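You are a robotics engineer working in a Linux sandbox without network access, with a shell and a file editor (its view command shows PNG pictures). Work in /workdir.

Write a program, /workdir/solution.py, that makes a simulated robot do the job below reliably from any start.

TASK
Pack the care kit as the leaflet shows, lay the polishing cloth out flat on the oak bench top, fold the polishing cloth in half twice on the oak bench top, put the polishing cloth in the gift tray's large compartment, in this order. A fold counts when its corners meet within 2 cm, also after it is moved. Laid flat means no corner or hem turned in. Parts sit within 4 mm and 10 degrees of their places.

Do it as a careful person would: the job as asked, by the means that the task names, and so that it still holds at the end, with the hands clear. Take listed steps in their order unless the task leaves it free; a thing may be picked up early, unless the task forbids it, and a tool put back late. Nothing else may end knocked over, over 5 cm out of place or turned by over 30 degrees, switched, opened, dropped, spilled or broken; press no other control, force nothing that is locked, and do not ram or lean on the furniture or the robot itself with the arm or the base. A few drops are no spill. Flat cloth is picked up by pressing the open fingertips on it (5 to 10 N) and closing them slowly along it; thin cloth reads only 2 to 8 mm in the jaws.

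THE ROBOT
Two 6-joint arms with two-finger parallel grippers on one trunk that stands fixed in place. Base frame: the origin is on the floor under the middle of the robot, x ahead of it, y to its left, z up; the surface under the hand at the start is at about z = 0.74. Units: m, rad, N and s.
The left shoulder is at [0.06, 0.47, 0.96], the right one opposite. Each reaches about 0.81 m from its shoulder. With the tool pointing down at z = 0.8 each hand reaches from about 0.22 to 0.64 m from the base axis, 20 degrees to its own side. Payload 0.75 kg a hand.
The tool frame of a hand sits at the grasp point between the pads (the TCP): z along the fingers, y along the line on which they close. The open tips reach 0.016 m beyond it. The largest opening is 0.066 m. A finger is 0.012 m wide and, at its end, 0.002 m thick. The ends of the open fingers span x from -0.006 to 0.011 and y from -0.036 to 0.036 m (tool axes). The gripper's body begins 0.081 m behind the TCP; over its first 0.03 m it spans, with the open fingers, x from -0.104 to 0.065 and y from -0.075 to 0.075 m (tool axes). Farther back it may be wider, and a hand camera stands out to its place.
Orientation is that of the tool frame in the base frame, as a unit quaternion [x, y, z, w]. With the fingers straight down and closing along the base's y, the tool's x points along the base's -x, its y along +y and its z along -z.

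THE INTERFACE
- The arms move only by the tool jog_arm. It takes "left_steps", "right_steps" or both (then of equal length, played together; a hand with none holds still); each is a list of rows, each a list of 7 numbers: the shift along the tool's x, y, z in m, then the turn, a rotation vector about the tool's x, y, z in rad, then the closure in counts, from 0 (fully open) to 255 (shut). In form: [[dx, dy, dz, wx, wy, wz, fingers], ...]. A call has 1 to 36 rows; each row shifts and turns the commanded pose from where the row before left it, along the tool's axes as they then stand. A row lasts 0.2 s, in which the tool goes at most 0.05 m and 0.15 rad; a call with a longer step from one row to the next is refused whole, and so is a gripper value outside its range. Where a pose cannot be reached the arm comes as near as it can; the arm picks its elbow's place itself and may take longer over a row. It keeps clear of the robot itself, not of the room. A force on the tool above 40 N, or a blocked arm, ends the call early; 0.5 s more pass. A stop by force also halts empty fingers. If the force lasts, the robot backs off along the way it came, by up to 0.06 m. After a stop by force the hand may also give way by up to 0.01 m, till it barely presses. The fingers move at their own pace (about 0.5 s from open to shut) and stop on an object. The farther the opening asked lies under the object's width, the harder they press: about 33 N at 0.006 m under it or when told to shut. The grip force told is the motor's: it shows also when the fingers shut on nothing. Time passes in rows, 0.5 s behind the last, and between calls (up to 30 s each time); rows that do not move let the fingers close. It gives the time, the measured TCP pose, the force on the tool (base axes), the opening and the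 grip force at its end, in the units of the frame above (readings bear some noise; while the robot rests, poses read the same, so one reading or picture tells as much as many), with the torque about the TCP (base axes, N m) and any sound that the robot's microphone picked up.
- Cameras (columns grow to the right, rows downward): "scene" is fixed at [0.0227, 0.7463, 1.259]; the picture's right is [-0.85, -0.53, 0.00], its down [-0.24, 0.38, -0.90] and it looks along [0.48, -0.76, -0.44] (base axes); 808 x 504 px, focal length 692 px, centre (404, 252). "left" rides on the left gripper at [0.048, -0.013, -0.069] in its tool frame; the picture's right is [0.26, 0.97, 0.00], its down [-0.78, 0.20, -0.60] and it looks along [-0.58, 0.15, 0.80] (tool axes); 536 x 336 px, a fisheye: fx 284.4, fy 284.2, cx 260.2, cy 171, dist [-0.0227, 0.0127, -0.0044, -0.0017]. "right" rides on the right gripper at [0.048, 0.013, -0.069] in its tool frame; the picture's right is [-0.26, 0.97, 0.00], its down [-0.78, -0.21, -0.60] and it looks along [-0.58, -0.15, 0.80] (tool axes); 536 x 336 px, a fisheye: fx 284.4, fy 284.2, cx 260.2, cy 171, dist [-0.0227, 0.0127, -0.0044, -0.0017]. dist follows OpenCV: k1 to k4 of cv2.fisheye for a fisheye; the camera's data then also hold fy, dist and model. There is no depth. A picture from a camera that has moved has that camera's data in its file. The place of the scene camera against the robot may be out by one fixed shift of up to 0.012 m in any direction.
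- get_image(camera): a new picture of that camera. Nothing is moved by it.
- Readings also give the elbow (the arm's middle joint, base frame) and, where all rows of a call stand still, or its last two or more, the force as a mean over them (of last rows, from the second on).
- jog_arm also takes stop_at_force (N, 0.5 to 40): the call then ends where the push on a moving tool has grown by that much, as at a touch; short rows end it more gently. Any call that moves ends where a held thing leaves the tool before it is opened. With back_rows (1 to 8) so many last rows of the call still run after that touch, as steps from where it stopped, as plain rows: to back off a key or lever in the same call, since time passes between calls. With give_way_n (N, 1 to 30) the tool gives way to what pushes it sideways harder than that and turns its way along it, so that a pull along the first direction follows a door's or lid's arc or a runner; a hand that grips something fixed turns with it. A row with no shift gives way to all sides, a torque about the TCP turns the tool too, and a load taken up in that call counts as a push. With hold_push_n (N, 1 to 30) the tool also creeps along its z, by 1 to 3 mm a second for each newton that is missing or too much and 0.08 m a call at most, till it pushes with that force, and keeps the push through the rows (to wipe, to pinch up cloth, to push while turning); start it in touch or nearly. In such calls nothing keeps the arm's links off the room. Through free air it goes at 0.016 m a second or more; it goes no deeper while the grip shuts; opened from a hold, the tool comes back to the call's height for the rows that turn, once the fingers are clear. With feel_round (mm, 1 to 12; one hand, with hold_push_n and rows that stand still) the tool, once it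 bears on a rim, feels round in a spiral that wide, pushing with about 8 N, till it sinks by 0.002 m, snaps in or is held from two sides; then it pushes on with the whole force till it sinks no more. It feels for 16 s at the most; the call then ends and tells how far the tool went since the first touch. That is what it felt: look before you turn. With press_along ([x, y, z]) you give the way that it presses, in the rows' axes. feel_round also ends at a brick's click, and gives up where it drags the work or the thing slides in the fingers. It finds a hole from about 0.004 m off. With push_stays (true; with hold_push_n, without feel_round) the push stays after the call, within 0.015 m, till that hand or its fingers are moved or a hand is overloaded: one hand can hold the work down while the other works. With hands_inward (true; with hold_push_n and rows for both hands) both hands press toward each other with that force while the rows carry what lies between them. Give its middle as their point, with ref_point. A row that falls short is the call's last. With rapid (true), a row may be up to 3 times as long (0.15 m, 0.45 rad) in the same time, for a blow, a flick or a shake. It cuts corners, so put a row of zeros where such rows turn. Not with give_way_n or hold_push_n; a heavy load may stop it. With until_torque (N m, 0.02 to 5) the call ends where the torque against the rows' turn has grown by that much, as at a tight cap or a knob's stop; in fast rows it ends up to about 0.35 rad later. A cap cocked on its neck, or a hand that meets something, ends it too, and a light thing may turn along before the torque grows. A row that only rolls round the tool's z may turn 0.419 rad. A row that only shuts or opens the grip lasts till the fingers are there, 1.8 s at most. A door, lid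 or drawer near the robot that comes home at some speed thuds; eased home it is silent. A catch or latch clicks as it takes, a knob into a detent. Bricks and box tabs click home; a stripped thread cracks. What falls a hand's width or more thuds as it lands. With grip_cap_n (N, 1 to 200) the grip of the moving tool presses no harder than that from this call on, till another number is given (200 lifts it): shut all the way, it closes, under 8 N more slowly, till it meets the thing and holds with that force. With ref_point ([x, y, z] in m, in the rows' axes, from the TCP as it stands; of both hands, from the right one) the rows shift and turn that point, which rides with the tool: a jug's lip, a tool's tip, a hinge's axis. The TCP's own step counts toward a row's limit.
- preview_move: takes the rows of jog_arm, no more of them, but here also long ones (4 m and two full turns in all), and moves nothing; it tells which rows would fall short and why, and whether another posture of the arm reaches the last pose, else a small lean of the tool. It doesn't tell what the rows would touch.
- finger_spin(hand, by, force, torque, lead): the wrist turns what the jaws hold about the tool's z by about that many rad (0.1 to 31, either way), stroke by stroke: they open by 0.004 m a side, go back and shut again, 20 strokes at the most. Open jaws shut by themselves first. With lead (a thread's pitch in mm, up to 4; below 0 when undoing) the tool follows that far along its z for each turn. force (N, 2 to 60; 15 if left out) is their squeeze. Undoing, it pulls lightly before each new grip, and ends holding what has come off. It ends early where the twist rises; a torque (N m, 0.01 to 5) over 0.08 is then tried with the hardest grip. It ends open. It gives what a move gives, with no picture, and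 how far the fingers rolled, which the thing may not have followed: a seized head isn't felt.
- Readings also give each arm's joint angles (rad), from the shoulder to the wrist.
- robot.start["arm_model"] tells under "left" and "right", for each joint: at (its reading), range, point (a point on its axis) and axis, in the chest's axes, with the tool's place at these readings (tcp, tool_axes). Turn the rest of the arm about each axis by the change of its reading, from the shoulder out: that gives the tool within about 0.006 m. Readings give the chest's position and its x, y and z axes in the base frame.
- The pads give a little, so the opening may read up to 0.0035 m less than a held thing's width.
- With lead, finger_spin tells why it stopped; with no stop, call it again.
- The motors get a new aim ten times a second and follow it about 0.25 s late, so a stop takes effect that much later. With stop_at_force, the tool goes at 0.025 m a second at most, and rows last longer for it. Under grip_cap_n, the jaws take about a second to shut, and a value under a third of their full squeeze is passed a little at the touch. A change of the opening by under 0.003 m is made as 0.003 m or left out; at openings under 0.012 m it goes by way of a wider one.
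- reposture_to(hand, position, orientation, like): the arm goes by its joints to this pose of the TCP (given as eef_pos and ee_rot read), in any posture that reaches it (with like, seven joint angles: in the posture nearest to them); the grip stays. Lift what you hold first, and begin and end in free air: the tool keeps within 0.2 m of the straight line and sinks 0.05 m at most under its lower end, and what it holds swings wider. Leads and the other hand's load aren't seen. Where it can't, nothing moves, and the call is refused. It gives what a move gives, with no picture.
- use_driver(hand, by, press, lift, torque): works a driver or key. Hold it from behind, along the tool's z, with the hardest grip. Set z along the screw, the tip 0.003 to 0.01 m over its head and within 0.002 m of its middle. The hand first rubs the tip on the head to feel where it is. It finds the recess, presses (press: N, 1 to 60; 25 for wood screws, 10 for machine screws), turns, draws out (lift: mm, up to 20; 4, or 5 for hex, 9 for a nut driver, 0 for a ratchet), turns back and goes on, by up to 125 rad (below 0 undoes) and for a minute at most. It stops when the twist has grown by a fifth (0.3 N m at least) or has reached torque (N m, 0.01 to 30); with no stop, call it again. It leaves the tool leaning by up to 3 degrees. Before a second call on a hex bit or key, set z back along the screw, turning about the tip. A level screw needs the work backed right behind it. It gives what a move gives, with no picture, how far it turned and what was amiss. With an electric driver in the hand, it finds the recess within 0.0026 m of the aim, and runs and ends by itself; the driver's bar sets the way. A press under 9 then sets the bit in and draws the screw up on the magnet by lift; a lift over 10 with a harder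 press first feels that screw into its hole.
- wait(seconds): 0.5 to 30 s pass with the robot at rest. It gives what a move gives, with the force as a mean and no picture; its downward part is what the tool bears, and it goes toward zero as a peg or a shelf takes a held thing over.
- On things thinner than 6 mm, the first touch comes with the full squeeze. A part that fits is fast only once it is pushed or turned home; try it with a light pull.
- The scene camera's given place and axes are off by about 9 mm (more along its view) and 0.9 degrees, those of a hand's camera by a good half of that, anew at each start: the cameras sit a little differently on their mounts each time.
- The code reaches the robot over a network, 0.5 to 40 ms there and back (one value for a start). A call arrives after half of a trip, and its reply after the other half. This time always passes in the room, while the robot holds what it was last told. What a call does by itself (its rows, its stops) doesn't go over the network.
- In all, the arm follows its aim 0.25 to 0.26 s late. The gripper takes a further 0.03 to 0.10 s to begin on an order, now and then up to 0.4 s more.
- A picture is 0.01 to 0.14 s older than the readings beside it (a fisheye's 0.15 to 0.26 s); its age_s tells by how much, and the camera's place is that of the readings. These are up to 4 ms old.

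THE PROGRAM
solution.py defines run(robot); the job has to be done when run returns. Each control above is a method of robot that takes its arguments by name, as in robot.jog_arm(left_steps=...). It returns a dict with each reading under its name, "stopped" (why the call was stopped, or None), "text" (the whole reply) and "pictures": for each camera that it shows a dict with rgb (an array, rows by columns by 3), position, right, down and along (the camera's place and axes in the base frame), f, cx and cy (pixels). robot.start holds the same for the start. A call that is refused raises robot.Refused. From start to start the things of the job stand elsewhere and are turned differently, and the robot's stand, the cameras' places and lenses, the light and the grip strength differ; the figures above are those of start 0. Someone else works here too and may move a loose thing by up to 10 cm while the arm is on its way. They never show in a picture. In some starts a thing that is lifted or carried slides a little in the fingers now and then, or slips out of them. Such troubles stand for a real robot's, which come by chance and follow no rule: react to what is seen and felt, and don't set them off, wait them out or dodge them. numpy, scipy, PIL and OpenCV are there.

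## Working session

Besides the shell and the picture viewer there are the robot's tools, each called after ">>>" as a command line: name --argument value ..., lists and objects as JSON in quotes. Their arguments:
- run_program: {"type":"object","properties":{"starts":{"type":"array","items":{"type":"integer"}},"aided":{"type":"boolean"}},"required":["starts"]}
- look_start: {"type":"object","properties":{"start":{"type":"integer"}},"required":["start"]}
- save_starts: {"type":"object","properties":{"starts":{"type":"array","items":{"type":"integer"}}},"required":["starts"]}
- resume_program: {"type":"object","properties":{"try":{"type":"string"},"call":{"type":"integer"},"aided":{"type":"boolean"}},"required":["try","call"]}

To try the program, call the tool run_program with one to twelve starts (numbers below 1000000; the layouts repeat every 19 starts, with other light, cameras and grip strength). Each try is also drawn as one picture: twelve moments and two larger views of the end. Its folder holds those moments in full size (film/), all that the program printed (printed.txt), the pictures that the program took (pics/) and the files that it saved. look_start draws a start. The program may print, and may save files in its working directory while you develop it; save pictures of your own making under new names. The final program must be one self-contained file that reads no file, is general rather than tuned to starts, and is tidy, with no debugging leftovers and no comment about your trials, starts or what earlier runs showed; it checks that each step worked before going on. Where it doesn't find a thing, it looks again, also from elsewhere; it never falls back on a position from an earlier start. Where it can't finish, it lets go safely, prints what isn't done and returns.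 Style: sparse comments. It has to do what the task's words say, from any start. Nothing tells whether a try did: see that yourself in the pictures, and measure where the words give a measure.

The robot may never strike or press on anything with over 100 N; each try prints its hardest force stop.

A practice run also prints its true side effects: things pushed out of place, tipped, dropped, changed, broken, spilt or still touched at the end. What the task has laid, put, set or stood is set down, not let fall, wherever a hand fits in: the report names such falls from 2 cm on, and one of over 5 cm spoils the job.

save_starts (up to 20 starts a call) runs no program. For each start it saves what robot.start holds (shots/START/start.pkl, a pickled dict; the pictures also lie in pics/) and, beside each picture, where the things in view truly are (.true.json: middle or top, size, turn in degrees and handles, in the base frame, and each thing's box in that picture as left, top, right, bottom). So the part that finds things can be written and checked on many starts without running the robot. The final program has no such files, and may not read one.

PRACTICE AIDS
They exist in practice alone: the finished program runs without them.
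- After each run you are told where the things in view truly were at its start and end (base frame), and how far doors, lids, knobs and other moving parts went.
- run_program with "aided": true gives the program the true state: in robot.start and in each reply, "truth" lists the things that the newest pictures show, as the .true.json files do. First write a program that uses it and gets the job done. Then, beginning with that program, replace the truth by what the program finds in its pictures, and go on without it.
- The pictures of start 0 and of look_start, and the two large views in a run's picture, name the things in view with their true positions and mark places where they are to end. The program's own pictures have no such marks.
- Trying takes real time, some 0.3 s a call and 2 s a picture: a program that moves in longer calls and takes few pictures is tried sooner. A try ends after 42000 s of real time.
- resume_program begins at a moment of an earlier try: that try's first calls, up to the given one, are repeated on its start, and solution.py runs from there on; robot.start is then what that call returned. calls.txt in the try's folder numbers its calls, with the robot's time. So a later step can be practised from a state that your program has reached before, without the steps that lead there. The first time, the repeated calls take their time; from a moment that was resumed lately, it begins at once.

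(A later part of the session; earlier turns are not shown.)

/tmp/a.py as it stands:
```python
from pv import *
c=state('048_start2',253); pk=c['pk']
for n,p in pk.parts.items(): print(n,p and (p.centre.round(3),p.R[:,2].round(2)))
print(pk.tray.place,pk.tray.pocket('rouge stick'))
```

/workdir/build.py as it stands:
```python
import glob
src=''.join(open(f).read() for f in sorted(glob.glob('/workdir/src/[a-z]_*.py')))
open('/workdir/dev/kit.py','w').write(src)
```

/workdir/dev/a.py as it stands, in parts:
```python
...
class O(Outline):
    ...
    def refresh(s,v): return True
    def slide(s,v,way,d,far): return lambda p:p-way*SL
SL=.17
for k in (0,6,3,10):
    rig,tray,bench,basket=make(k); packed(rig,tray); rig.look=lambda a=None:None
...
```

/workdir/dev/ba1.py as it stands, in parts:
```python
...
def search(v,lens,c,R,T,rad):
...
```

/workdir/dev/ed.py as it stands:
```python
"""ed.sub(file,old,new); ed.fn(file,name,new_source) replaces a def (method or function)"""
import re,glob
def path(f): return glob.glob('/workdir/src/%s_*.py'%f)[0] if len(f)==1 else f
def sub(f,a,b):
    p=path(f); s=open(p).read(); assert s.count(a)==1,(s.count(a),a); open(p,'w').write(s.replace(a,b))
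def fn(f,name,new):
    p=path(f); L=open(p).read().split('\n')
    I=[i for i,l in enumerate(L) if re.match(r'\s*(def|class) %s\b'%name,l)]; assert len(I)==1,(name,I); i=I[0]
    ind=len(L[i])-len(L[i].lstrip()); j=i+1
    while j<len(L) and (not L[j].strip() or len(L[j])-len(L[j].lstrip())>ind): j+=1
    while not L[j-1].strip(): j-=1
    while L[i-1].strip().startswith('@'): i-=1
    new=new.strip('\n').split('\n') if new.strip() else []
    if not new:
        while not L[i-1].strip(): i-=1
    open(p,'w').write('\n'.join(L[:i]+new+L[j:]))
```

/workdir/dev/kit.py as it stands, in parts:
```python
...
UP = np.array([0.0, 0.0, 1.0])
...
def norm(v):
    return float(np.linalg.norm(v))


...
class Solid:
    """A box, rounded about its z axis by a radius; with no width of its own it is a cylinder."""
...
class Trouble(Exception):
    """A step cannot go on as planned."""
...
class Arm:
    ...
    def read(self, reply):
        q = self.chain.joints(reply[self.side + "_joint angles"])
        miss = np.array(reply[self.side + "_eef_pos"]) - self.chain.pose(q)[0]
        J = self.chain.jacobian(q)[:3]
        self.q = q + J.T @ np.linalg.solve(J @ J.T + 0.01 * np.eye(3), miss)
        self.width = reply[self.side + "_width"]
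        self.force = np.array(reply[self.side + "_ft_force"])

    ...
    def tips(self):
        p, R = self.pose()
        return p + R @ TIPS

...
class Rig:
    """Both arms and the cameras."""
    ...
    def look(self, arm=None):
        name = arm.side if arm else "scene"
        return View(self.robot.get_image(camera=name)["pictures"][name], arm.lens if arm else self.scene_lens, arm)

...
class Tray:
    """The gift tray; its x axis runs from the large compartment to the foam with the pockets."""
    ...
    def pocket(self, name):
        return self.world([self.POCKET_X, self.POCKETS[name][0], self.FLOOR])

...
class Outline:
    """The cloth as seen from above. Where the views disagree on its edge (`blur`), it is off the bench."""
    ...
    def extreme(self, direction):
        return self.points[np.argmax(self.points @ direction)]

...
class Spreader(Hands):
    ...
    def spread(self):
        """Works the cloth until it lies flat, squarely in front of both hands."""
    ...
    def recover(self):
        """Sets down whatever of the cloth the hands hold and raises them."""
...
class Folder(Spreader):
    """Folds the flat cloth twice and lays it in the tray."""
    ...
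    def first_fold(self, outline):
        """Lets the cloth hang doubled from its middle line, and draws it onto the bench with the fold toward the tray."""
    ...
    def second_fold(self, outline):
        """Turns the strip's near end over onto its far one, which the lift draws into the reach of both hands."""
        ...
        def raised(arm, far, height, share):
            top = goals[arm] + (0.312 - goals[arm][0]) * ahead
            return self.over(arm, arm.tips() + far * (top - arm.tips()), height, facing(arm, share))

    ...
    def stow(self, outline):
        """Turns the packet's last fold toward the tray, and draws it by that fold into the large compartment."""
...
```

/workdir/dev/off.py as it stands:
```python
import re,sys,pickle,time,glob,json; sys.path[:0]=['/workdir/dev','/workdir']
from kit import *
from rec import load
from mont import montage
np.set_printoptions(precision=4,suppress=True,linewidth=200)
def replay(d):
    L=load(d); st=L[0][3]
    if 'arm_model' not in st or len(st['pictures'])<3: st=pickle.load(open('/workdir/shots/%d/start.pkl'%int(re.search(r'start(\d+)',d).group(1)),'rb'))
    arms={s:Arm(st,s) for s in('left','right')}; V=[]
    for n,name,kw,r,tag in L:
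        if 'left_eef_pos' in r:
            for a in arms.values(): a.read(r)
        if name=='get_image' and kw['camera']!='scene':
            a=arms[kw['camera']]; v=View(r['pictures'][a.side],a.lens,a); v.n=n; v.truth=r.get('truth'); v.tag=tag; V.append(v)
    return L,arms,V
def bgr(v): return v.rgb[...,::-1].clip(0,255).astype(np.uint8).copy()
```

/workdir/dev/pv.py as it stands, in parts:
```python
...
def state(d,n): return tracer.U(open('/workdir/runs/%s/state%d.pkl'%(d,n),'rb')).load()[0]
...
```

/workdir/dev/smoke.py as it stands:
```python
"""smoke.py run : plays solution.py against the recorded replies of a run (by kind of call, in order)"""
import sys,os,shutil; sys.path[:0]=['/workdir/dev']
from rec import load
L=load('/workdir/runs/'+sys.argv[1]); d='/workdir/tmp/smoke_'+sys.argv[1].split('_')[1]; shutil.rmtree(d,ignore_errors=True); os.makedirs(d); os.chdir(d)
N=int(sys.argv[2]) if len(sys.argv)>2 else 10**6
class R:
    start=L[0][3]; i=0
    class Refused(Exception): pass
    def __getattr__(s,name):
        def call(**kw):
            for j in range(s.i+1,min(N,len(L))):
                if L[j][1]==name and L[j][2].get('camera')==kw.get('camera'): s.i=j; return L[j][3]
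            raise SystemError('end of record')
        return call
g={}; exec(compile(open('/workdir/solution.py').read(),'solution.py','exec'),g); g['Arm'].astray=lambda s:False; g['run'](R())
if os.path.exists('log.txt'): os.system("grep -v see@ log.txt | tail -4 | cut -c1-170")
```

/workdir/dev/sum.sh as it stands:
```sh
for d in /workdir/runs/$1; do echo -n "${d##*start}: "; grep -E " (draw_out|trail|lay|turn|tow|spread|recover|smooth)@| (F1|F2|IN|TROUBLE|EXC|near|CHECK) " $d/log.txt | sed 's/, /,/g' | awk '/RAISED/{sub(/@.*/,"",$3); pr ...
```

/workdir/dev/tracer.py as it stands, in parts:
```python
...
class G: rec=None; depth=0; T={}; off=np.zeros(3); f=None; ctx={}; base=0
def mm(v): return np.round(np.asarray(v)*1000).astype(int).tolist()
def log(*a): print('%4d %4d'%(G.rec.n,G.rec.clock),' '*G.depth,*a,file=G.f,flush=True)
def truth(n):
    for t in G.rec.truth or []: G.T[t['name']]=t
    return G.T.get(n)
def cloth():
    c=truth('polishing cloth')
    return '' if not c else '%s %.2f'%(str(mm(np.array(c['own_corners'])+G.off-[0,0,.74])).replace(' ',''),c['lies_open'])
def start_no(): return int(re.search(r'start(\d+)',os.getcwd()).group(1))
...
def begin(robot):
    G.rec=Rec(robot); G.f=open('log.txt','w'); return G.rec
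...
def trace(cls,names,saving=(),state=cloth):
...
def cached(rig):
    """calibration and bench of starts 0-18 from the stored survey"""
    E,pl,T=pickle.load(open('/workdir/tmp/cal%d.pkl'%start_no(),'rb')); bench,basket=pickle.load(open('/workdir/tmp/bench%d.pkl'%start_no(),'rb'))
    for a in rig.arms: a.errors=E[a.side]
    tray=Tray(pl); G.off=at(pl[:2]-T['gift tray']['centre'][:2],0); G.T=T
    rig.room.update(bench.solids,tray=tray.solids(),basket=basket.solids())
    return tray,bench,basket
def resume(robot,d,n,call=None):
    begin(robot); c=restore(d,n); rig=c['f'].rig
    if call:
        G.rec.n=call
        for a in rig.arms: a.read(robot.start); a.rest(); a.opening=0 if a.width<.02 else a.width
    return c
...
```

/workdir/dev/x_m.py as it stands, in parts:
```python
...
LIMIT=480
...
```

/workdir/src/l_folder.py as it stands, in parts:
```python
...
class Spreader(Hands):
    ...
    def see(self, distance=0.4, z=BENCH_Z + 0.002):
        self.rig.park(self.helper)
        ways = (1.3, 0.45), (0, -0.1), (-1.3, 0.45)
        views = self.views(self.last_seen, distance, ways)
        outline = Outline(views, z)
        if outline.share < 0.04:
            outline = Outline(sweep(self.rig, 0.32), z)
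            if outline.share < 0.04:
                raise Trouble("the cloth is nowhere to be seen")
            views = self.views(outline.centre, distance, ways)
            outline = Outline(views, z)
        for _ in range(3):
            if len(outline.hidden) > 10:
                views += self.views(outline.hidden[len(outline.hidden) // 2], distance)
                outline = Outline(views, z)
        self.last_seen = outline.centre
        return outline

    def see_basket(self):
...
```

```bash
cd /workdir/dev; python3 - <<'E'
from ed import *
sub('m',"(0.312 - goals[arm][0]) * ahead","(max(self.front + 0.062, 0.29) - goals[arm][0]) * ahead")
s=open('a.py').read().replace("return lambda p:p-way*SL","return lambda p:p-way*(s.extreme(way)[0]-.128-max(bench.front+.062,.29))").replace("(0,6,3,10)","(6,14)"); open('a.py','w').write(s)
E
python3 ../build.py; timeout 570 python3 a.py
cat > x_cloth.py <<'E'
import sys; sys.path[:0]=['/workdir/dev']
from tracer import *
import glob
trace(Folder,'see see_basket draw_out take_middle trail lay turn tow open_out spread recover take_hem take_midline first_fold take_end second_fold take_fold stow',saving=('see',))
_see=Folder.see
def see(s,*a,**k):
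    if G.rec.clock>LIMIT and G.rec.tag in ('spread','open_out'): raise SystemError('time')
    return _see(s,*a,**k)
Folder.see=see; LIMIT=480
def C(): return np.array(truth('polishing cloth')['own_corners'])+G.off
_pinch=Folder.pinch
def pinch(s,arm,*a):
    r=_pinch(s,arm,*a); s.rig.look(arm); c=C()-arm.tips(); log('pinch',arm.side,r,'%.1f'%(arm.width*1000),mm(min(c,key=norm))); return r
Folder.pinch=pinch
_grip=Rig.grip
def grip(s,arms,*a,**k):
    if G.rec.tag in ('first_fold','second_fold'): s.look(s.right); log('release',*[mm(x.tips()-[0,0,.74]) for x in arms],cloth())
    _grip(s,arms,*a,**k)
Rig.grip=grip
def at_state(robot,run):
    d='%s_start%d'%(run,start_no()); t=robot.start['clock']
    N=[int(re.search(r'state(\d+)',p).group(1)) for p in glob.glob('/workdir/runs/%s/state*.pkl'%d)]
    T=[(int(l.split()[0]),float(l.split()[1])) for l in open('/workdir/runs/%s/calls.txt'%d) if l[0].isdigit()]
    return resume(robot,d,min((abs(c-t),n) for n,c in T if n in N)[1])
def pairs(t='F1'):
    c=C(); b=min(([c[0]-c[1],c[3]-c[2]],[c[0]-c[3],c[1]-c[2]]),key=lambda r:max(map(norm,r))); log(t,mm(b)); return max(map(norm,b))
def f2(t='F2'):
    c=C(); c=c[np.argsort(c[:,2])]; d=max(norm((a-b)[:2]) for a in c for b in c); log(t,mm(c[1:]-c[0]),mm(d),mm(max(norm(a-b) for a in c for b in c))); return d
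def setup(robot):
    rig=Rig(begin(robot)); tray,bench,basket=cached(rig)
    rig.room['parts']=[Solid(tray.pocket(n)+UP*h/2,np.eye(3),(0,0,h/2),rad) for n,rad,h in zip(Tray.POCKETS,(.01,.022,.015,.025,.01),(.064,.048,.076,.046,.064))]
    f=Folder(rig,tray,bench,basket,-1); G.ctx=dict(f=f,home=basket,quiet=('basket','walls')); f.last_seen=basket.place
    return f
def variant():
    n=int(open('/workdir/tmp/n').read()); open('/workdir/tmp/n','w').write(str(n+1)); return eval(open('/workdir/tmp/v').read())[n]
#MAIN
@guarded
def run(robot):
    f=setup(robot)
    for _ in range(4):
        try:
            f.first_fold(f.spread())
            o=f.see(.25)
            if pairs()>.04: return
            f.second_fold(o)
            o=f.see(.2); f2()
            f.stow(o); f.see(.2,.748); f2('IN'); return
        except Trouble as e: log('TROUBLE',e); f.recover()
E
rm x_m.py; cp x_cloth.py ../solution.py; python3 smoke.py 085_start12
```

```text
 155  344    turn@150   w24.8/3.7 [[536,-209,1],[299,-203,1],[299,-204,10],[508,-217,2]] 0.48
 167  394   open_out@150 RAISED AttributeError("'Outline' object has no attribute 'centre'")
 167  394  spread@0 RAISED AttributeError("'Outline' object has no attribute 'centre'")
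 167  394  EXC AttributeError("'Outline' object has no attribute 'centre'") [('run', 42), ('spread', 2053), ('open_out', 2010), ('see', 8), ('see', 1818)]
```

```bash
cd /workdir/dev; python3 - <<'E'
from ed import *
sub('l','''            if outline.share < 0.04:
                raise Trouble("the cloth is nowhere to be seen")
            views = self.views(outline.centre, distance, ways)
            outline = Outline(views, z)
''','''            if outline.share >= 0.04:
                views = self.views(outline.centre, distance, ways)
                outline = Outline(views, z)
''')
sub('l','''        self.last_seen = outline.centre
        return outline
''','''        if outline.share < 0.04:
            raise Trouble("the cloth is nowhere to be seen")
        self.last_seen = outline.centre
        return outline
''')
E
python3 ../build.py
```

```text
(no output)
```

>>> run_program --starts '[0,2,3,4,5,9,10,11,13,14,15,16]' --aided true

```text
start 0: the program ran to its end; ended at 500 s after 260 calls; force stops 0; side effects: care basket was pushed out of place; picture: runs/100_start0/film.png
truly, at the start (base frame, m): silver dip jar middle [0.445, 0.251, 0.772], turned 136.0 degrees; gem wash bottle middle [0.594, 0.18, 0.755], turned -173.0 degrees; rouge stick middle [0.316, 0.266, 0.78], turned 77.0 degrees; polish stick middle [0.387, 0.24, 0.78], turned 2.0 degrees; buffing block middle [0.367, 0.295, 0.771], turned 167.0 degrees; polishing cloth middle [0.572, -0.428, 0.759], its own corners [[0.676, -0.353, 0.781], [0.496, -0.334, 0.745], [0.464, -0.491, 0.745], [0.646, -0.5, 0.747]], 40% lying open; oak bench top top [0.645, 0.085, 0.74], turned -90.0 degrees; gift tray's large compartment top [0.396, 0.085, 0.745], turned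 -90.0 degrees; care goods board middle [0.44, 0.265, 0.744], turned -90.0 degrees; gift tray middle [0.43, 0.085, 0.753], turned -90.0 degrees; care kit leaflet middle [0.77, 0.198, 0.873], turned -87.0 degrees
truly, at the end (base frame, m): silver dip jar middle [0.445, 0.251, 0.772], turned 136.0 degrees; gem wash bottle middle [0.594, 0.18, 0.755], turned -173.0 degrees; rouge stick middle [0.316, 0.266, 0.78], turned 77.0 degrees; polish stick middle [0.387, 0.24, 0.78], turned 2.0 degrees; buffing block middle [0.367, 0.295, 0.771], turned 167.0 degrees; polishing cloth middle [0.408, 0.102, 0.75], its own corners [[0.355, 0.036, 0.746], [0.341, 0.026, 0.756], [0.349, 0.014, 0.746], [0.358, 0.042, 0.747]], 29% lying open; oak bench top top [0.645, 0.085, 0.74], turned -90.0 degrees; gift tray's large compartment top [0.395, 0.085, 0.745], turned -90.0 degrees; gift tray middle [0.43, 0.085, 0.753], turned -90.0 degrees; care goods board middle [0.44, 0.265, 0.744], turned -90.0 degrees; care kit leaflet middle [0.77, 0.198, 0.873], turned -87.0 degrees

start 2: the program ran to its end; ended at 529 s after 272 calls; force stops 0; side effects: care basket was pushed out of place; picture: runs/100_start2/film.png
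truly, at the start (base frame, m): silver dip jar middle [0.404, 0.24, 0.772], turned 163.0 degrees; gem wash bottle middle [0.562, 0.265, 0.786], turned -90.0 degrees; rouge stick middle [0.507, 0.265, 0.78], turned -90.0 degrees; polish stick middle [0.352, 0.351, 0.75], turned -180.0 degrees; buffing block middle [0.305, 0.242, 0.771], turned -4.0 degrees; polishing cloth middle [0.484, -0.341, 0.759], its own corners [[0.559, -0.238, 0.781], [0.382, -0.275, 0.745], [0.4, -0.434, 0.745], [0.576, -0.387, 0.747]], 41% lying open; oak bench top top [0.645, 0.085, 0.74], turned -90.0 degrees; gift tray's large compartment top [0.396, 0.085, 0.745], turned -90.0 degrees; gift tray middle [0.43, 0.085, 0.753], turned -90.0 degrees; care goods board middle [0.44, 0.265, 0.744], turned -90.0 degrees; small basket middle [0.48, -0.34, 0.77], turned -84.0 degrees
truly, at the end (base frame, m): silver dip jar middle [0.404, 0.24, 0.772], turned 163.0 degrees; gem wash bottle middle [0.562, 0.265, 0.786], turned -90.0 degrees; rouge stick middle [0.507, 0.265, 0.78], turned -90.0 degrees; polish stick middle [0.352, 0.351, 0.75], turned -180.0 degrees; buffing block middle [0.305, 0.242, 0.771], turned -4.0 degrees; polishing cloth middle [0.458, -0.17, 0.746], its own corners [[0.358, -0.035, 0.747], [0.338, -0.3, 0.748], [0.611, -0.26, 0.743], [0.519, -0.161, 0.743]], 73% lying open; oak bench top top [0.645, 0.085, 0.74], turned -90.0 degrees; gift tray's large compartment top [0.396, 0.085, 0.745], turned -90.0 degrees; gift tray middle [0.43, 0.085, 0.753], turned -90.0 degrees; small basket middle [0.719, -0.478, 0.77], turned -90.0 degrees; care goods board middle [0.44, 0.265, 0.744], turned -90.0 degrees; care kit leaflet middle [0.791, 0.133, 0.873], turned -92.0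 degrees; teal t-shirt middle [0.627, 0.63, 0.766], its own corners (two of the hem, then the upper outer ends) [[0.604, 0.685, 0.746], [0.651, 0.66, 0.742], [0.593, 0.621, 0.741], [0.773, 0.632, 0.747]], the middle of its top edge [0.665, 0.591, 0.742], 20% lying open

start 3: the program ran to its end; ended at 441 s after 225 calls; force stops 0; side effects: care basket was pushed out of place; picture: runs/100_start3/film.png
truly, at the start (base frame, m): silver dip jar middle [0.446, 0.293, 0.772], turned 47.0 degrees; gem wash bottle middle [0.625, 0.213, 0.778], turned 59.0 degrees; rouge stick middle [0.556, 0.27, 0.78], turned -42.0 degrees; polish stick middle [0.342, 0.206, 0.77], turned -174.0 degrees; buffing block middle [0.355, 0.333, 0.751], turned 110.0 degrees; polishing cloth middle [0.482, -0.459, 0.759], its own corners [[0.591, -0.393, 0.781], [0.413, -0.36, 0.745], [0.369, -0.514, 0.745], [0.55, -0.537, 0.747]], 40% lying open; oak bench top top [0.645, 0.085, 0.74], turned -90.0 degrees; gift tray's large compartment top [0.396, 0.085, 0.745], turned -90.0 degrees; gift tray middle [0.43, 0.085, 0.753], turned -90.0 degrees; small basket middle [0.479, -0.457, 0.77], turned -106.0 degrees; teal t-shirt middle [0.627, 0.63, 0.766], its own corners (two of the hem, then the upper outer ends) [[0.604, 0.685, 0.746], [0.651, 0.66, 0.742], [0.593, 0.621, 0.741], [0.773, 0.632, 0.747]], the middle of its top edge [0.665, 0.591, 0.742], 20% lying open
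truly, at the end (base frame, m): silver dip jar middle [0.446, 0.293, 0.772], turned 47.0 degrees; gem wash bottle middle [0.625, 0.213, 0.778], turned 59.0 degrees; rouge stick middle [0.556, 0.27, 0.78], turned -42.0 degrees; polish stick middle [0.342, 0.206, 0.77], turned -173.0 degrees; buffing block middle [0.355, 0.333, 0.751], turned 110.0 degrees; polishing cloth middle [0.4, 0.095, 0.751], its own corners [[0.348, 0.016, 0.746], [0.335, 0.036, 0.751], [0.339, 0.023, 0.749], [0.339, 0.022, 0.747]], 26% lying open; oak bench top top [0.645, 0.085, 0.74], turned -90.0 degrees; gift tray's large compartment top [0.396, 0.085, 0.745], turned -90.0 degrees; gift tray middle [0.43, 0.085, 0.753], turned -90.0 degrees; care goods board middle [0.44, 0.265, 0.744], turned -90.0 degrees; care kit leaflet middle [0.779, 0.037, 0.873], turned -91.0 degrees; teal t-shirt middle [0.627, 0.63, 0.766], its own corners (two of the hem, then the upper outer ends) [[0.604, 0.685, 0.746], [0.651, 0.66, 0.742], [0.593, 0.621, 0.741], [0.773, 0.632, 0.747]], the middle of its top edge [0.665, 0.591, 0.742], 20% lying open

start 4: the program ran to its end; ended at 487 s after 240 calls; force stops 0; side effects: care basket was pushed out of place; picture: runs/100_start4/film.png
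truly, at the start (base frame, m): silver dip jar middle [0.443, 0.265, 0.772], turned -90.0 degrees; gem wash bottle middle [0.636, 0.238, 0.755], turned 85.0 degrees; rouge stick middle [0.386, 0.287, 0.78], turned -91.0 degrees; polish stick middle [0.538, 0.344, 0.75], turned -180.0 degrees; buffing block middle [0.326, 0.265, 0.771], turned -90.0 degrees; polishing cloth middle [0.523, -0.386, 0.759], its own corners [[0.632, -0.319, 0.781], [0.454, -0.287, 0.745], [0.411, -0.441, 0.745], [0.592, -0.463, 0.747]], 40% lying open; oak bench top top [0.645, 0.085, 0.74], turned -90.0 degrees; gift tray's large compartment top [0.396, 0.085, 0.745], turned -90.0 degrees; gift tray middle [0.43, 0.085, 0.753], turned -90.0 degrees; care goods board middle [0.44, 0.265, 0.744], turned -90.0 degrees; small basket middle [0.52, -0.384, 0.77], turned -106.0 degrees
truly, at the end (base frame, m): silver dip jar middle [0.443, 0.265, 0.772], turned -90.0 degrees; gem wash bottle middle [0.636, 0.238, 0.755], turned 85.0 degrees; rouge stick middle [0.386, 0.287, 0.78], turned -91.0 degrees; polish stick middle [0.538, 0.344, 0.75], turned -180.0 degrees; buffing block middle [0.326, 0.265, 0.771], turned -90.0 degrees; polishing cloth middle [0.396, 0.083, 0.751], its own corners [[0.349, 0.008, 0.746], [0.328, 0.022, 0.753], [0.338, 0.0, 0.746], [0.343, 0.012, 0.748]], 28% lying open; oak bench top top [0.645, 0.085, 0.74], turned -90.0 degrees; gift tray's large compartment top [0.395, 0.085, 0.745], turned -90.0 degrees; gift tray middle [0.43, 0.085, 0.753], turned -90.0 degrees; care goods board middle [0.44, 0.265, 0.744], turned -90.0 degrees; care kit leaflet middle [0.778, 0.16, 0.873], turned -102.0 degrees

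start 5: the program ran to its end; ended at 496 s after 249 calls; force stops 0; side effects: care basket was pushed out of place; picture: runs/100_start5/film.png
truly, at the start (base frame, m): silver dip jar middle [0.326, 0.266, 0.772], turned 96.0 degrees; gem wash bottle middle [0.583, 0.298, 0.786], turned 19.0 degrees; rouge stick middle [0.394, 0.249, 0.78], turned 176.0 degrees; polish stick middle [0.406, 0.348, 0.75], turned 2.0 degrees; buffing block middle [0.524, 0.285, 0.771], turned 37.0 degrees; polishing cloth middle [0.583, -0.443, 0.759], its own corners [[0.709, -0.42, 0.781], [0.555, -0.325, 0.745], [0.458, -0.453, 0.745], [0.619, -0.54, 0.747]], 41% lying open; oak bench top top [0.645, 0.085, 0.74], turned -90.0 degrees; gift tray's large compartment top [0.396, 0.085, 0.745], turned -90.0 degrees; care goods board middle [0.453, 0.269, 0.744], turned -88.0 degrees; gift tray middle [0.43, 0.085, 0.753], turned -90.0 degrees; care kit leaflet middle [0.785, 0.101, 0.873], turned -94.0 degrees
truly, at the end (base frame, m): silver dip jar middle [0.326, 0.266, 0.772], turned 96.0 degrees; gem wash bottle middle [0.583, 0.298, 0.786], turned 19.0 degrees; rouge stick middle [0.394, 0.249, 0.78], turned 176.0 degrees; polish stick middle [0.406, 0.348, 0.75], turned 2.0 degrees; buffing block middle [0.524, 0.285, 0.771], turned 37.0 degrees; polishing cloth middle [0.485, -0.437, 0.743], its own corners [[0.341, -0.306, 0.747], [0.614, -0.299, 0.741], [0.621, -0.51, 0.746], [0.356, -0.507, 0.752]], 84% lying open; oak bench top top [0.645, 0.085, 0.74], turned -90.0 degrees; gift tray's large compartment top [0.396, 0.085, 0.745], turned -90.0 degrees; small basket middle [0.72, -0.482, 0.77], turned -90.0 degrees; care goods board middle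 [0.453, 0.269, 0.744], turned -88.0 degrees; teal t-shirt middle [0.627, 0.63, 0.766], its own corners (two of the hem, then the upper outer ends) [[0.604, 0.685, 0.746], [0.651, 0.66, 0.742], [0.593, 0.621, 0.741], [0.773, 0.632, 0.747]], the middle of its top edge [0.665, 0.591, 0.742], 20% lying open

start 9: the program ran to its end; ended at 459 s after 227 calls; force stops 0; side effects: care basket was pushed out of place; picture: runs/100_start9/film.png
truly, at the start (base frame, m): silver dip jar middle [0.3, 0.265, 0.772], turned 167.0 degrees; gem wash bottle middle [0.578, 0.233, 0.786], turned 119.0 degrees; rouge stick middle [0.497, 0.294, 0.78], turned 12.0 degrees; polish stick middle [0.57, 0.353, 0.75], turned 1.0 degrees; buffing block middle [0.378, 0.333, 0.751], turned -90.0 degrees; polishing cloth middle [0.506, -0.325, 0.759], its own corners [[0.587, -0.226, 0.781], [0.408, -0.253, 0.745], [0.416, -0.413, 0.745], [0.595, -0.376, 0.747]], 40% lying open; oak bench top top [0.645, 0.085, 0.74], turned -90.0 degrees; gift tray's large compartment top [0.395, 0.085, 0.745], turned -90.0 degrees; gift tray middle [0.43, 0.085, 0.753], turned -90.0 degrees; care goods board middle [0.44, 0.265, 0.744], turned -90.0 degrees; small basket middle [0.502, -0.324, 0.77], turned -87.0 degrees; care kit leaflet middle [0.78, 0.054, 0.873], turned -105.0 degrees
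truly, at the end (base frame, m): silver dip jar middle [0.3, 0.265, 0.772], turned 167.0 degrees; gem wash bottle middle [0.578, 0.233, 0.786], turned 119.0 degrees; rouge stick middle [0.497, 0.294, 0.78], turned 12.0 degrees; polish stick middle [0.57, 0.353, 0.75], turned 1.0 degrees; buffing block middle [0.378, 0.333, 0.751], turned -90.0 degrees; polishing cloth middle [0.405, 0.099, 0.752], its own corners [[0.349, 0.022, 0.746], [0.351, 0.029, 0.753], [0.356, 0.017, 0.75], [0.349, 0.027, 0.748]], 25% lying open; oak bench top top [0.645, 0.085, 0.74], turned -90.0 degrees; gift tray's large compartment top [0.395, 0.085, 0.745], turned -90.0 degrees; gift tray middle [0.43, 0.085, 0.753], turned -90.0 degrees; care goods board middle [0.44, 0.265, 0.744], turned -90.0 degrees; care kit leaflet middle [0.78, 0.054, 0.873], turned -105.0 degrees; teal t-shirt middle [0.627, 0.631, 0.766], its own corners (two of the hem, then the upper outer ends) [[0.604, 0.686, 0.746], [0.65, 0.66, 0.742], [0.593, 0.621, 0.741], [0.773, 0.632, 0.747]], the middle of its top edge [0.665, 0.591, 0.742], 20% lying open

start 10: the program ran to its end; ended at 597 s after 297 calls; force stops 0; side effects: care basket was pushed out of place; picture: runs/100_start10/film.png
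truly, at the start (base frame, m): silver dip jar middle [0.447, 0.243, 0.772], turned -78.0 degrees; gem wash bottle middle [0.627, 0.261, 0.756], turned 88.0 degrees; rouge stick middle [0.301, 0.342, 0.75], turned 0.0 degrees; polish stick middle [0.315, 0.206, 0.77], turned 113.0 degrees; buffing block middle [0.326, 0.265, 0.771], turned -90.0 degrees; polishing cloth middle [0.592, -0.406, 0.759], its own corners [[0.633, -0.285, 0.781], [0.475, -0.374, 0.745], [0.54, -0.52, 0.745], [0.694, -0.422, 0.747]], 40% lying open; oak bench top top [0.645, 0.085, 0.74], turned -90.0 degrees; gift tray's large compartment top [0.396, 0.085, 0.745], turned -90.0 degrees; care goods board middle [0.44, 0.265, 0.744], turned -90.0 degrees; gift tray middle [0.43, 0.085, 0.753], turned -90.0 degrees
truly, at the end (base frame, m): silver dip jar middle [0.447, 0.243, 0.772], turned -78.0 degrees; gem wash bottle middle [0.627, 0.261, 0.756], turned 88.0 degrees; rouge stick middle [0.301, 0.342, 0.75], turned 0.0 degrees; polish stick middle [0.315, 0.206, 0.77], turned 112.0 degrees; buffing block middle [0.326, 0.265, 0.771], turned -90.0 degrees; polishing cloth middle [0.399, 0.102, 0.753], its own corners [[0.319, 0.029, 0.747], [0.314, 0.052, 0.763], [0.454, 0.084, 0.752], [0.323, 0.049, 0.75]], 26% lying open; oak bench top top [0.645, 0.085, 0.74], turned -90.0 degrees; gift tray's large compartment top [0.396, 0.085, 0.745], turned -90.0 degrees; gift tray middle [0.43, 0.085, 0.753], turned -90.0 degrees; care goods board middle [0.44, 0.265, 0.744], turned -90.0 degrees; care kit leaflet middle [0.75, 0.059, 0.873], turned -93.0 degrees

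start 11: the program ran to its end; ended at 427 s after 207 calls; force stops 0; side effects: care basket was pushed out of place; picture: runs/100_start11/film.png
truly, at the start (base frame, m): silver dip jar middle [0.448, 0.317, 0.768], turned -91.0 degrees; gem wash bottle middle [0.508, 0.237, 0.786], turned 137.0 degrees; rouge stick middle [0.498, 0.298, 0.78], turned -154.0 degrees; polish stick middle [0.386, 0.204, 0.771], turned -105.0 degrees; buffing block middle [0.285, 0.256, 0.768], turned -104.0 degrees; polishing cloth middle [0.662, -0.487, 0.759], its own corners [[0.778, -0.434, 0.781], [0.604, -0.381, 0.745], [0.543, -0.529, 0.745], [0.72, -0.572, 0.747]], 41% lying open; oak bench top top [0.645, 0.085, 0.74], turned -90.0 degrees; gift tray's large compartment top [0.395, 0.085, 0.745], turned -90.0 degrees; care goods board middle [0.448, 0.265, 0.744], turned -88.0 degrees; gift tray middle [0.43, 0.085, 0.753], turned -90.0 degrees
truly, at the end (base frame, m): silver dip jar middle [0.448, 0.317, 0.768], turned -91.0 degrees; gem wash bottle middle [0.508, 0.237, 0.786], turned 137.0 degrees; rouge stick middle [0.498, 0.298, 0.78], turned -154.0 degrees; polish stick middle [0.386, 0.204, 0.771], turned -103.0 degrees; buffing block middle [0.285, 0.256, 0.768], turned -104.0 degrees; polishing cloth middle [0.396, 0.095, 0.751], its own corners [[0.329, 0.036, 0.746], [0.336, 0.021, 0.752], [0.336, 0.02, 0.749], [0.332, 0.041, 0.748]], 26% lying open; oak bench top top [0.645, 0.085, 0.74], turned -90.0 degrees; gift tray's large compartment top [0.395, 0.085, 0.745], turned -90.0 degrees; gift tray middle [0.43, 0.085, 0.753], turned -90.0 degrees; care goods board middle [0.448, 0.265, 0.744], turned -88.0 degrees; care kit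 leaflet middle [0.794, 0.135, 0.873], turned -83.0 degrees; teal t-shirt middle [0.627, 0.631, 0.766], its own corners (two of the hem, then the upper outer ends) [[0.604, 0.686, 0.746], [0.65, 0.66, 0.742], [0.593, 0.621, 0.741], [0.773, 0.632, 0.747]], the middle of its top edge [0.665, 0.591, 0.742], 20% lying open

start 13: the program ran to its end; ended at 513 s after 264 calls; force stops 0; side effects: care basket was pushed out of place; picture: runs/100_start13/film.png
truly, at the start (base frame, m): silver dip jar middle [0.489, 0.235, 0.772], turned 81.0 degrees; gem wash bottle middle [0.398, 0.267, 0.786], turned -148.0 degrees; rouge stick middle [0.336, 0.341, 0.75], turned 180.0 degrees; polish stick middle [0.285, 0.35, 0.75], turned 6.0 degrees; buffing block middle [0.326, 0.265, 0.771], turned -90.0 degrees; polishing cloth middle [0.705, -0.418, 0.759], its own corners [[0.786, -0.319, 0.781], [0.607, -0.347, 0.745], [0.616, -0.507, 0.745], [0.795, -0.469, 0.747]], 40% lying open; oak bench top top [0.645, 0.085, 0.74], turned -90.0 degrees; gift tray's large compartment top [0.396, 0.085, 0.745], turned -90.0 degrees; gift tray middle [0.43, 0.085, 0.753], turned -90.0 degrees; care goods board middle [0.44, 0.265, 0.744], turned -90.0 degrees
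truly, at the end (base frame, m): silver dip jar middle [0.489, 0.235, 0.772], turned 81.0 degrees; gem wash bottle middle [0.398, 0.267, 0.786], turned -148.0 degrees; rouge stick middle [0.336, 0.341, 0.75], turned 180.0 degrees; polish stick middle [0.285, 0.35, 0.75], turned 6.0 degrees; buffing block middle [0.326, 0.265, 0.771], turned -90.0 degrees; polishing cloth middle [0.467, -0.23, 0.742], its own corners [[0.611, -0.088, 0.741], [0.336, -0.093, 0.75], [0.33, -0.359, 0.742], [0.541, -0.31, 0.741]], 97% lying open; oak bench top top [0.645, 0.085, 0.74], turned -90.0 degrees; gift tray's large compartment top [0.395, 0.086, 0.745], turned -90.0 degrees; small basket middle [0.722, -0.476, 0.77], turned -90.0 degrees; gift tray middle [0.43, 0.086, 0.753], turned -90.0 degrees; care goods board middle [0.44, 0.265, 0.744], turned -90.0 degrees; care kit leaflet middle [0.751, 0.112, 0.873], turned -101.0 degrees; teal t-shirt middle [0.627, 0.63, 0.766], its own corners (two of the hem, then the upper outer ends) [[0.604, 0.685, 0.746], [0.651, 0.66, 0.742], [0.593, 0.621, 0.741], [0.773, 0.632, 0.747]], the middle of its top edge [0.665, 0.591, 0.742], 20% lying open

start 14: the program ran to its end; ended at 459 s after 231 calls; force stops 0; side effects: care basket was pushed out of place; picture: runs/100_start14/film.png
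truly, at the start (base frame, m): silver dip jar middle [0.396, 0.267, 0.772], turned -87.0 degrees; gem wash bottle middle [0.567, 0.206, 0.755], turned 38.0 degrees; rouge stick middle [0.412, 0.22, 0.772], turned -92.0 degrees; polish stick middle [0.295, 0.251, 0.78], turned 23.0 degrees; buffing block middle [0.489, 0.278, 0.771], turned -87.0 degrees; polishing cloth middle [0.67, -0.454, 0.759], its own corners [[0.745, -0.351, 0.781], [0.568, -0.389, 0.745], [0.587, -0.548, 0.745], [0.763, -0.5, 0.747]], 39% lying open; oak bench top top [0.595, 0.085, 0.74], turned -90.0 degrees; gift tray's large compartment top [0.346, 0.085, 0.745], turned -90.0 degrees; care goods board middle [0.393, 0.267, 0.744], turned -87.0 degrees; gift tray middle [0.38, 0.085, 0.753], turned -90.0 degrees; care kit leaflet middle [0.716, 0.157, 0.873], turned -87.0 degrees
truly, at the end (base frame, m): silver dip jar middle [0.396, 0.267, 0.772], turned -87.0 degrees; gem wash bottle middle [0.567, 0.206, 0.755], turned 38.0 degrees; rouge stick middle [0.412, 0.22, 0.772], turned -92.0 degrees; polish stick middle [0.295, 0.251, 0.78], turned 23.0 degrees; buffing block middle [0.489, 0.278, 0.771], turned -87.0 degrees; polishing cloth middle [0.349, 0.078, 0.751], its own corners [[0.292, 0.001, 0.747], [0.289, 0.012, 0.758], [0.295, 0.003, 0.749], [0.294, 0.005, 0.748]], 27% lying open; oak bench top top [0.595, 0.085, 0.74], turned -90.0 degrees; gift tray's large compartment top [0.345, 0.085, 0.745], turned -90.0 degrees; gift tray middle [0.38, 0.085, 0.753], turned -90.0 degrees; care goods board middle [0.393, 0.267, 0.744], turned -87.0 degrees; care kit leaflet middle [0.716, 0.157, 0.873], turned -87.0 degrees

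start 15: the program ran to its end; ended at 435 s after 216 calls; force stops 0; side effects: care basket was pushed out of place; picture: runs/100_start15/film.png
truly, at the start (base frame, m): silver dip jar middle [0.51, 0.313, 0.769], turned 91.0 degrees; gem wash bottle middle [0.389, 0.298, 0.786], turned 175.0 degrees; rouge stick middle [0.514, 0.249, 0.78], turned 118.0 degrees; polish stick middle [0.433, 0.285, 0.78], turned -125.0 degrees; buffing block middle [0.267, 0.323, 0.751], turned -74.0 degrees; polishing cloth middle [0.49, -0.396, 0.759], its own corners [[0.601, -0.333, 0.781], [0.424, -0.295, 0.745], [0.375, -0.447, 0.745], [0.555, -0.476, 0.747]], 40% lying open; oak bench top top [0.645, 0.085, 0.74], turned -90.0 degrees; gift tray's large compartment top [0.396, 0.085, 0.745], turned -90.0 degrees; care goods board middle [0.443, 0.276, 0.744], turned -99.0 degrees; gift tray middle [0.43, 0.085, 0.753], turned -90.0 degrees; small basket middle [0.487, -0.394, 0.77], turned -108.0 degrees; care kit leaflet middle [0.792, 0.153, 0.873], turned -107.0 degrees
truly, at the end (base frame, m): silver dip jar middle [0.51, 0.313, 0.769], turned 91.0 degrees; gem wash bottle middle [0.389, 0.298, 0.786], turned 175.0 degrees; rouge stick middle [0.514, 0.249, 0.78], turned 118.0 degrees; polish stick middle [0.433, 0.285, 0.78], turned -125.0 degrees; buffing block middle [0.267, 0.323, 0.751], turned -74.0 degrees; polishing cloth middle [0.401, 0.083, 0.751], its own corners [[0.346, 0.008, 0.746], [0.337, 0.016, 0.755], [0.346, 0.004, 0.747], [0.345, 0.016, 0.748]], 27% lying open; oak bench top top [0.645, 0.085, 0.74], turned -90.0 degrees; gift tray's large compartment top [0.395, 0.085, 0.745], turned -90.0 degrees; gift tray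 middle [0.43, 0.085, 0.753], turned -90.0 degrees; care goods board middle [0.443, 0.276, 0.744], turned -99.0 degrees; care kit leaflet middle [0.792, 0.153, 0.873], turned -107.0 degrees

start 16: the program ran to its end; ended at 460 s after 224 calls; force stops 0; side effects: care basket was pushed out of place; picture: runs/100_start16/film.png
truly, at the start (base frame, m): silver dip jar middle [0.446, 0.282, 0.772], turned -124.0 degrees; gem wash bottle middle [0.578, 0.291, 0.786], turned -110.0 degrees; rouge stick middle [0.343, 0.338, 0.75], turned 179.0 degrees; polish stick middle [0.526, 0.342, 0.75], turned 180.0 degrees; buffing block middle [0.306, 0.265, 0.771], turned 180.0 degrees; polishing cloth middle [0.532, -0.412, 0.759], its own corners [[0.575, -0.292, 0.781], [0.416, -0.378, 0.745], [0.477, -0.525, 0.745], [0.633, -0.431, 0.747]], 40% lying open; oak bench top top [0.645, 0.085, 0.74], turned -90.0 degrees; gift tray's large compartment top [0.396, 0.085, 0.745], turned -90.0 degrees; gift tray middle [0.43, 0.085, 0.753], turned -90.0 degrees; care goods board middle [0.444, 0.26, 0.744], turned -90.0 degrees; small basket middle [0.528, -0.413, 0.77], turned -67.0 degrees; care kit leaflet middle [0.76, -0.011, 0.873], turned -91.0 degrees
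truly, at the end (base frame, m): silver dip jar middle [0.446, 0.282, 0.772], turned -124.0 degrees; gem wash bottle middle [0.578, 0.291, 0.786], turned -110.0 degrees; rouge stick middle [0.343, 0.338, 0.75], turned 179.0 degrees; polish stick middle [0.526, 0.342, 0.75], turned 180.0 degrees; buffing block middle [0.306, 0.265, 0.771], turned 180.0 degrees; polishing cloth middle [0.394, 0.085, 0.751], its own corners [[0.333, 0.013, 0.746], [0.332, 0.021, 0.76], [0.33, 0.014, 0.748], [0.337, 0.018, 0.748]], 27% lying open; oak bench top top [0.645, 0.085, 0.74], turned -90.0 degrees; gift tray's large compartment top [0.395, 0.085, 0.745], turned -90.0 degrees; gift tray middle [0.43, 0.085, 0.753], turned -90.0 degrees; care goods board middle [0.444, 0.26, 0.744], turned -90.0 degrees; care kit leaflet middle [0.76, -0.011, 0.873], turned -91.0 degrees
```

```bash
cd /workdir/dev; sh sum.sh '100_*'
```

```text
0: draw_out38 u39 u38 recover40 w98 lay98 w98 FLAT.98(167,t310) {193  F1 [[5,-2,-8],[-1,2,-12]]} u51 {233  F2 [[21,5,0],[-4,4,2],[9,-4,13]] 25 25} u26 {260  IN [[-6,-22,0],[3,6,1],[-14,-10,10]] 29 29} 
10: draw_out42 u43 w95 lay95 w99 w99 w98 w98 w00 lay00 w98 FLAT.98(206,t406) {232  F1 [[18,1,-6],[14,-28,-14]]} u54 {272  F2 [[-44,138,2],[-19,5,6],[-17,9,14]] 145 145} u27 {297  IN [[4,20,3],[135,55,5],[-5,23,16]] 146 146} 
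11: draw_out41 u42 w98 lay98 w00 FLAT.00(116,t231) {140  F1 [[8,2,-3],[0,3,-1]]} u52 {180  F2 [[-6,3,3],[10,10,19],[8,7,23]] 17 25} u25 {207  IN [[3,5,2],[7,-16,3],[7,-15,6]] 21 21} 
13: draw_out42 u41 u41 w94 lay94 w94 w95 w95 w96 w97 lay97 w97 w98 w97 lay97 !spread {264  EXC SystemError('time') [('run',42),('spread',2031),('see',7)]} 
14: draw_out42 u45 u45 w98 lay98 w98 w98 FLAT.98(140,t273) {164  F1 [[6,0,-7],[-7,-2,-13]]} u51 {204  F2 [[-4,-5,1],[-8,-3,2],[-7,-4,10]] 9 13} u26 {231  IN [[2,4,1],[3,2,2],[-3,11,11]] 11 16} 
15: draw_out42 u41 w99 lay99 w98 FLAT.98(125,t251) {149  F1 [[9,3,-4],[-2,-2,-10]]} u52 {189  F2 [[6,4,2],[-8,1,2],[-2,0,14]] 14 15} u26 {216  IN [[0,-4,1],[-1,8,2],[-9,8,9]] 15 17} 
16: draw_out44 u43 u41 w97 lay97 w98 FLAT.98(133,t269) {157  F1 [[5,-1,-4],[-5,2,-9]]} u50 {197  F2 [[4,0,0],[-4,3,3],[-3,1,15]] 9 17} u27 {224  IN [[-3,1,2],[4,5,2],[-1,8,14]] 8 16} 
2: draw_out46 u44 u43 u44 u44 u44 u45 w97 lay97 w99 FLAT.99(172,t319) {196  F1 [[0,2,-3],[0,11,-6]]} u51 {222  TROUBLE the cloth's far hem is out of sight} trail44 recover44 w73 lay73 !spread {272  EXC SystemError('time') [('run',42),('spread',2031),('see',7)]} 
3: draw_out47 u49 u52 w00 lay00 w99 FLAT.99(134,t257) {158  F1 [[5,6,-2],[5,9,-2]]} u53 {198  F2 [[-7,-8,1],[-7,-7,3],[-21,-6,7]] 22 23} u27 {225  IN [[-9,6,1],[-9,7,3],[-13,20,5]] 24 24} 
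4: draw_out37 u37 u37 recover43 w97 lay97 w98 FLAT.98(149,t296) {173  F1 [[11,5,-9],[4,0,-3]]} u52 {213  F2 [[0,-9,1],[-9,-5,2],[-13,-11,9]] 17 19} u27 {240  IN [[-11,-8,0],[-6,4,2],[-21,14,7]] 25 26} 
5: draw_out41 u41 recover35 trail56 u57 recover57 u59 w78 lay78 w78 w78 w84 lay84 w84 !spread {249  EXC SystemError('time') [('run',42),('spread',2051),('unroll',1982),('} 
9: draw_out43 u43 u43 w98 lay98 w99 FLAT.99(134,t272) {158  F1 [[6,2,-6],[3,9,-2]]} u53 {198  F2 [[9,1,2],[-7,-1,3],[-4,4,7]] 16 16} u27 {227  IN [[0,5,2],[7,-5,4],[2,7,7]] 13 13} 
```

```bash
cd /workdir/dev; for k in 0 3 4 9 11 14 15 16; do echo "== $k"; awk '/ F1 /{p=1} p' ../runs/100_start$k/log.txt | grep -E "take_fold|release|see@|near|stopped" | sed 's/, /,/g; s/w[0-9.]*\/[0-9.]* //; s/share.*short [0-9]*//' | cut -c1-130 | tail -n +3; done; cat sees.py; cat pp.py
```

```text
== 0
 224  431   release [417,-107,21] [407,-209,16] [[432,-235,1],[421,-233,31],[426,-233,31],[429,-231,3]] 0.23
 233  448  see@226    [[445,-244,1],[454,-248,14],[466,-239,1],[441,-240,3]] 0.25
 244  470   see@238    [[344,-309,1],[337,-313,11],[348,-332,1],[346,-304,3]] 0.26
 249  478   take_fold@244 right 0.010 [[345,-306,1],[336,-307,9],[346,-326,1],[347,-301,3]] 0.26
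 260  500  see@252    [[360,38,6],[346,28,16],[354,16,6],[363,44,7]] 0.29
== 3
 189  376   release [402,-111,21] [397,-218,13] [[430,-229,3],[407,-241,16],[416,-238,23],[421,-237,3]] 0.27
 198  393  see@191    [[436,-226,1],[415,-232,8],[429,-233,4],[429,-234,2]] 0.27
 209  414   see@203    [[338,-331,1],[328,-311,7],[330,-326,4],[330,-325,2]] 0.27
 214  422   take_fold@209 right 0.010 [[338,-329,1],[329,-304,7],[332,-322,4],[329,-324,2]] 0.26
 225  441  see@217    [[345,11,6],[332,31,11],[336,18,9],[336,17,7]] 0.26
== 4
 204  414   release [415,-107,20] [403,-207,14] [[426,-226,3],[409,-237,22],[421,-232,22],[416,-231,8]] 0.25
 213  436  see@206    [[434,-224,1],[421,-235,10],[434,-233,2],[425,-229,3]] 0.27
 224  457   see@218    [[333,-317,1],[319,-306,10],[323,-319,2],[326,-310,3]] 0.27
 229  465   take_fold@224 right 0.010 [[333,-316,1],[320,-302,9],[324,-318,2],[326,-308,3]] 0.26
 240  486  see@232    [[346,11,6],[325,25,13],[335,3,6],[340,15,8]] 0.28
== 9
 189  389   release [415,-100,20] [405,-204,14] [[422,-223,3],[414,-223,24],[420,-223,24],[415,-225,6]] 0.24
 198  406  see@191    [[423,-225,1],[419,-221,8],[432,-224,3],[416,-226,4]] 0.27
 209  427   see@203    [[323,-310,1],[325,-305,8],[325,-319,2],[321,-303,4]] 0.27
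 214  435   take_fold@209 right 0.010 [[323,-309,1],[327,-299,8],[327,-314,5],[322,-302,4]] 0.25
 227  459  see@217    [[343,25,6],[345,32,13],[350,20,10],[343,30,8]] 0.25
== 11
 171  356   release [424,-109,21] [410,-214,12] [[436,-233,1],[425,-236,24],[427,-234,24],[430,-230,3]] 0.24
 180  377  see@173    [[449,-235,1],[457,-228,24],[459,-225,20],[443,-232,4]] 0.25
 191  399   see@185    [[328,-307,1],[335,-311,30],[338,-314,20],[330,-300,4]] 0.25
 196  408   take_fold@191 right 0.010 [[329,-305,1],[337,-307,31],[341,-310,22],[332,-299,4]] 0.25
 207  427  see@199    [[329,36,6],[336,21,12],[336,20,9],[332,41,8]] 0.26
== 14
 195  391   release [400,-112,21] [387,-217,13] [[406,-239,2],[396,-234,26],[399,-232,23],[402,-235,5]] 0.25
 204  408  see@197    [[407,-239,2],[404,-238,11],[411,-234,1],[403,-237,3]] 0.26
 215  429   see@209    [[322,-313,2],[321,-310,12],[326,-316,1],[323,-308,3]] 0.26
 220  437   take_fold@215 right 0.010 [[322,-313,2],[321,-308,11],[326,-316,1],[323,-309,3]] 0.26
 231  458  see@223    [[287,4,7],[284,15,18],[290,6,9],[289,8,8]] 0.27
== 15
 180  369   release [428,-103,18] [417,-203,15] [[435,-227,1],[429,-227,26],[434,-222,26],[426,-227,3]] 0.25
 189  385  see@182    [[439,-228,1],[437,-228,15],[445,-224,3],[431,-227,3]] 0.26
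 200  407   see@194    [[332,-312,1],[330,-308,13],[335,-317,3],[331,-303,3]] 0.26
 205  415   take_fold@200 right 0.010 [[332,-312,1],[329,-304,11],[334,-316,2],[331,-303,3]] 0.26
 216  435  see@208    [[350,9,6],[341,17,15],[350,5,7],[349,17,8]] 0.27
== 16
 188  391   release [421,-112,18] [408,-214,13] [[431,-239,1],[424,-235,28],[430,-233,25],[426,-235,4]] 0.25
 197  408  see@190    [[443,-239,1],[440,-238,16],[447,-239,1],[439,-236,4]] 0.26
 208  429   see@202    [[339,-316,1],[340,-311,15],[339,-320,1],[342,-311,4]] 0.27
 213  438   take_fold@208 right 0.010 [[339,-315,1],[340,-308,14],[339,-318,2],[342,-310,3]] 0.26
 224  460  see@216    [[337,13,6],[336,21,20],[334,14,8],[341,18,8]] 0.27
"""sees.py cols run:first:count ... : plan views of the cloth at each see"""
from off import *
import re,tracer
ims=[];lab=[]; cols=int(sys.argv[1]); W=1500
for spec in sys.argv[2:]:
  pat,a,n=spec.split(':'); a=list(map(int,a.split(','))); n=int(n)
  for d in sorted(glob.glob('/workdir/runs/'+pat.replace('_','_start'))):
    L,arms,V=replay(d)
    ctx=tracer.U(open(sorted(glob.glob(d+'/state*.pkl'),key=len)[-1],'rb')).load(); off=ctx[1]; f=ctx[0]['f']
    for x in f.rig.arms: arms[x.side].errors=x.errors
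    plan=Plan(f.spot(-.04,.42)[:2],f.spot(.4,-.02)[:2],.44*cols/W)
    M=[m for m in (re.match(r'\s*(\d+)\s+\d+\s+see@(\d+)',l) for l in open(d+'/log.txt')) if m]
    for m in [m for x in a for m in [m for m in M if int(m.group(2))>=x][:n]]:
            vs=[v for v in V if int(m.group(2))<v.n<=int(m.group(1))]; im=np.zeros(plan.shape+(3,))
            if not vs: continue
            for v in vs+[vs[min(1,len(vs)-1)]]:
                v.update(); c,s=plan.lay(v,.742); im[s]=c[s]
            im=(255*(im.clip(0,230)/230)**.8)[...,::-1].astype(np.uint8).copy()
            for t in v.truth or []:
                if t['name']=='polishing cloth':
                    for i,p in enumerate(t['own_corners']): cv2.circle(im,tuple(plan.cells(v.on_plane(v.pixels(p+off),.742)).astype(int).tolist()),3,[(0,0,255),(0,255,0),(255,255,0),(0,255,255)][i],1)
            for x,y,s in re.findall(r'\((\d+),(-?\d+) a\S+ s(\S+)\)',m.string):
                if float(s)>.3: cv2.drawMarker(im,tuple(plan.cells(np.array([int(x),int(y)])/1000).astype(int).tolist()),(0,0,0),cv2.MARKER_CROSS,5)
            ims.append(np.ascontiguousarray(im.transpose(1,0,2)[::-1,::-1])); lab.append(d.split('start')[1]+':'+m.group(2))
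montage(ims,'/workdir/tmp/m.png',cols,1,lab)
"""pp.py run cols scale call.. : pictures by call number (scene cropped)"""
from off import *
ims=[];lab=[]
for d in sorted(glob.glob('/workdir/runs/'+sys.argv[1].replace('_','_start'))):
  L=load(d)
  for n,name,kw,r,tag in L:
    if name=='get_image' and str(n) in sys.argv[4:]:
        for c,p in r['pictures'].items():
            im=p['rgb'][...,::-1]
            im=cv2.resize(im[60:250,430:733],(536,336)) if c=='scene' else im
            ims.append((255*(im/255)**.75).astype(np.uint8)); lab.append('%s:%d'%(d.split('start')[1],n))
montage(ims,'/workdir/tmp/m.png',int(sys.argv[2]),float(sys.argv[3]),lab)
```

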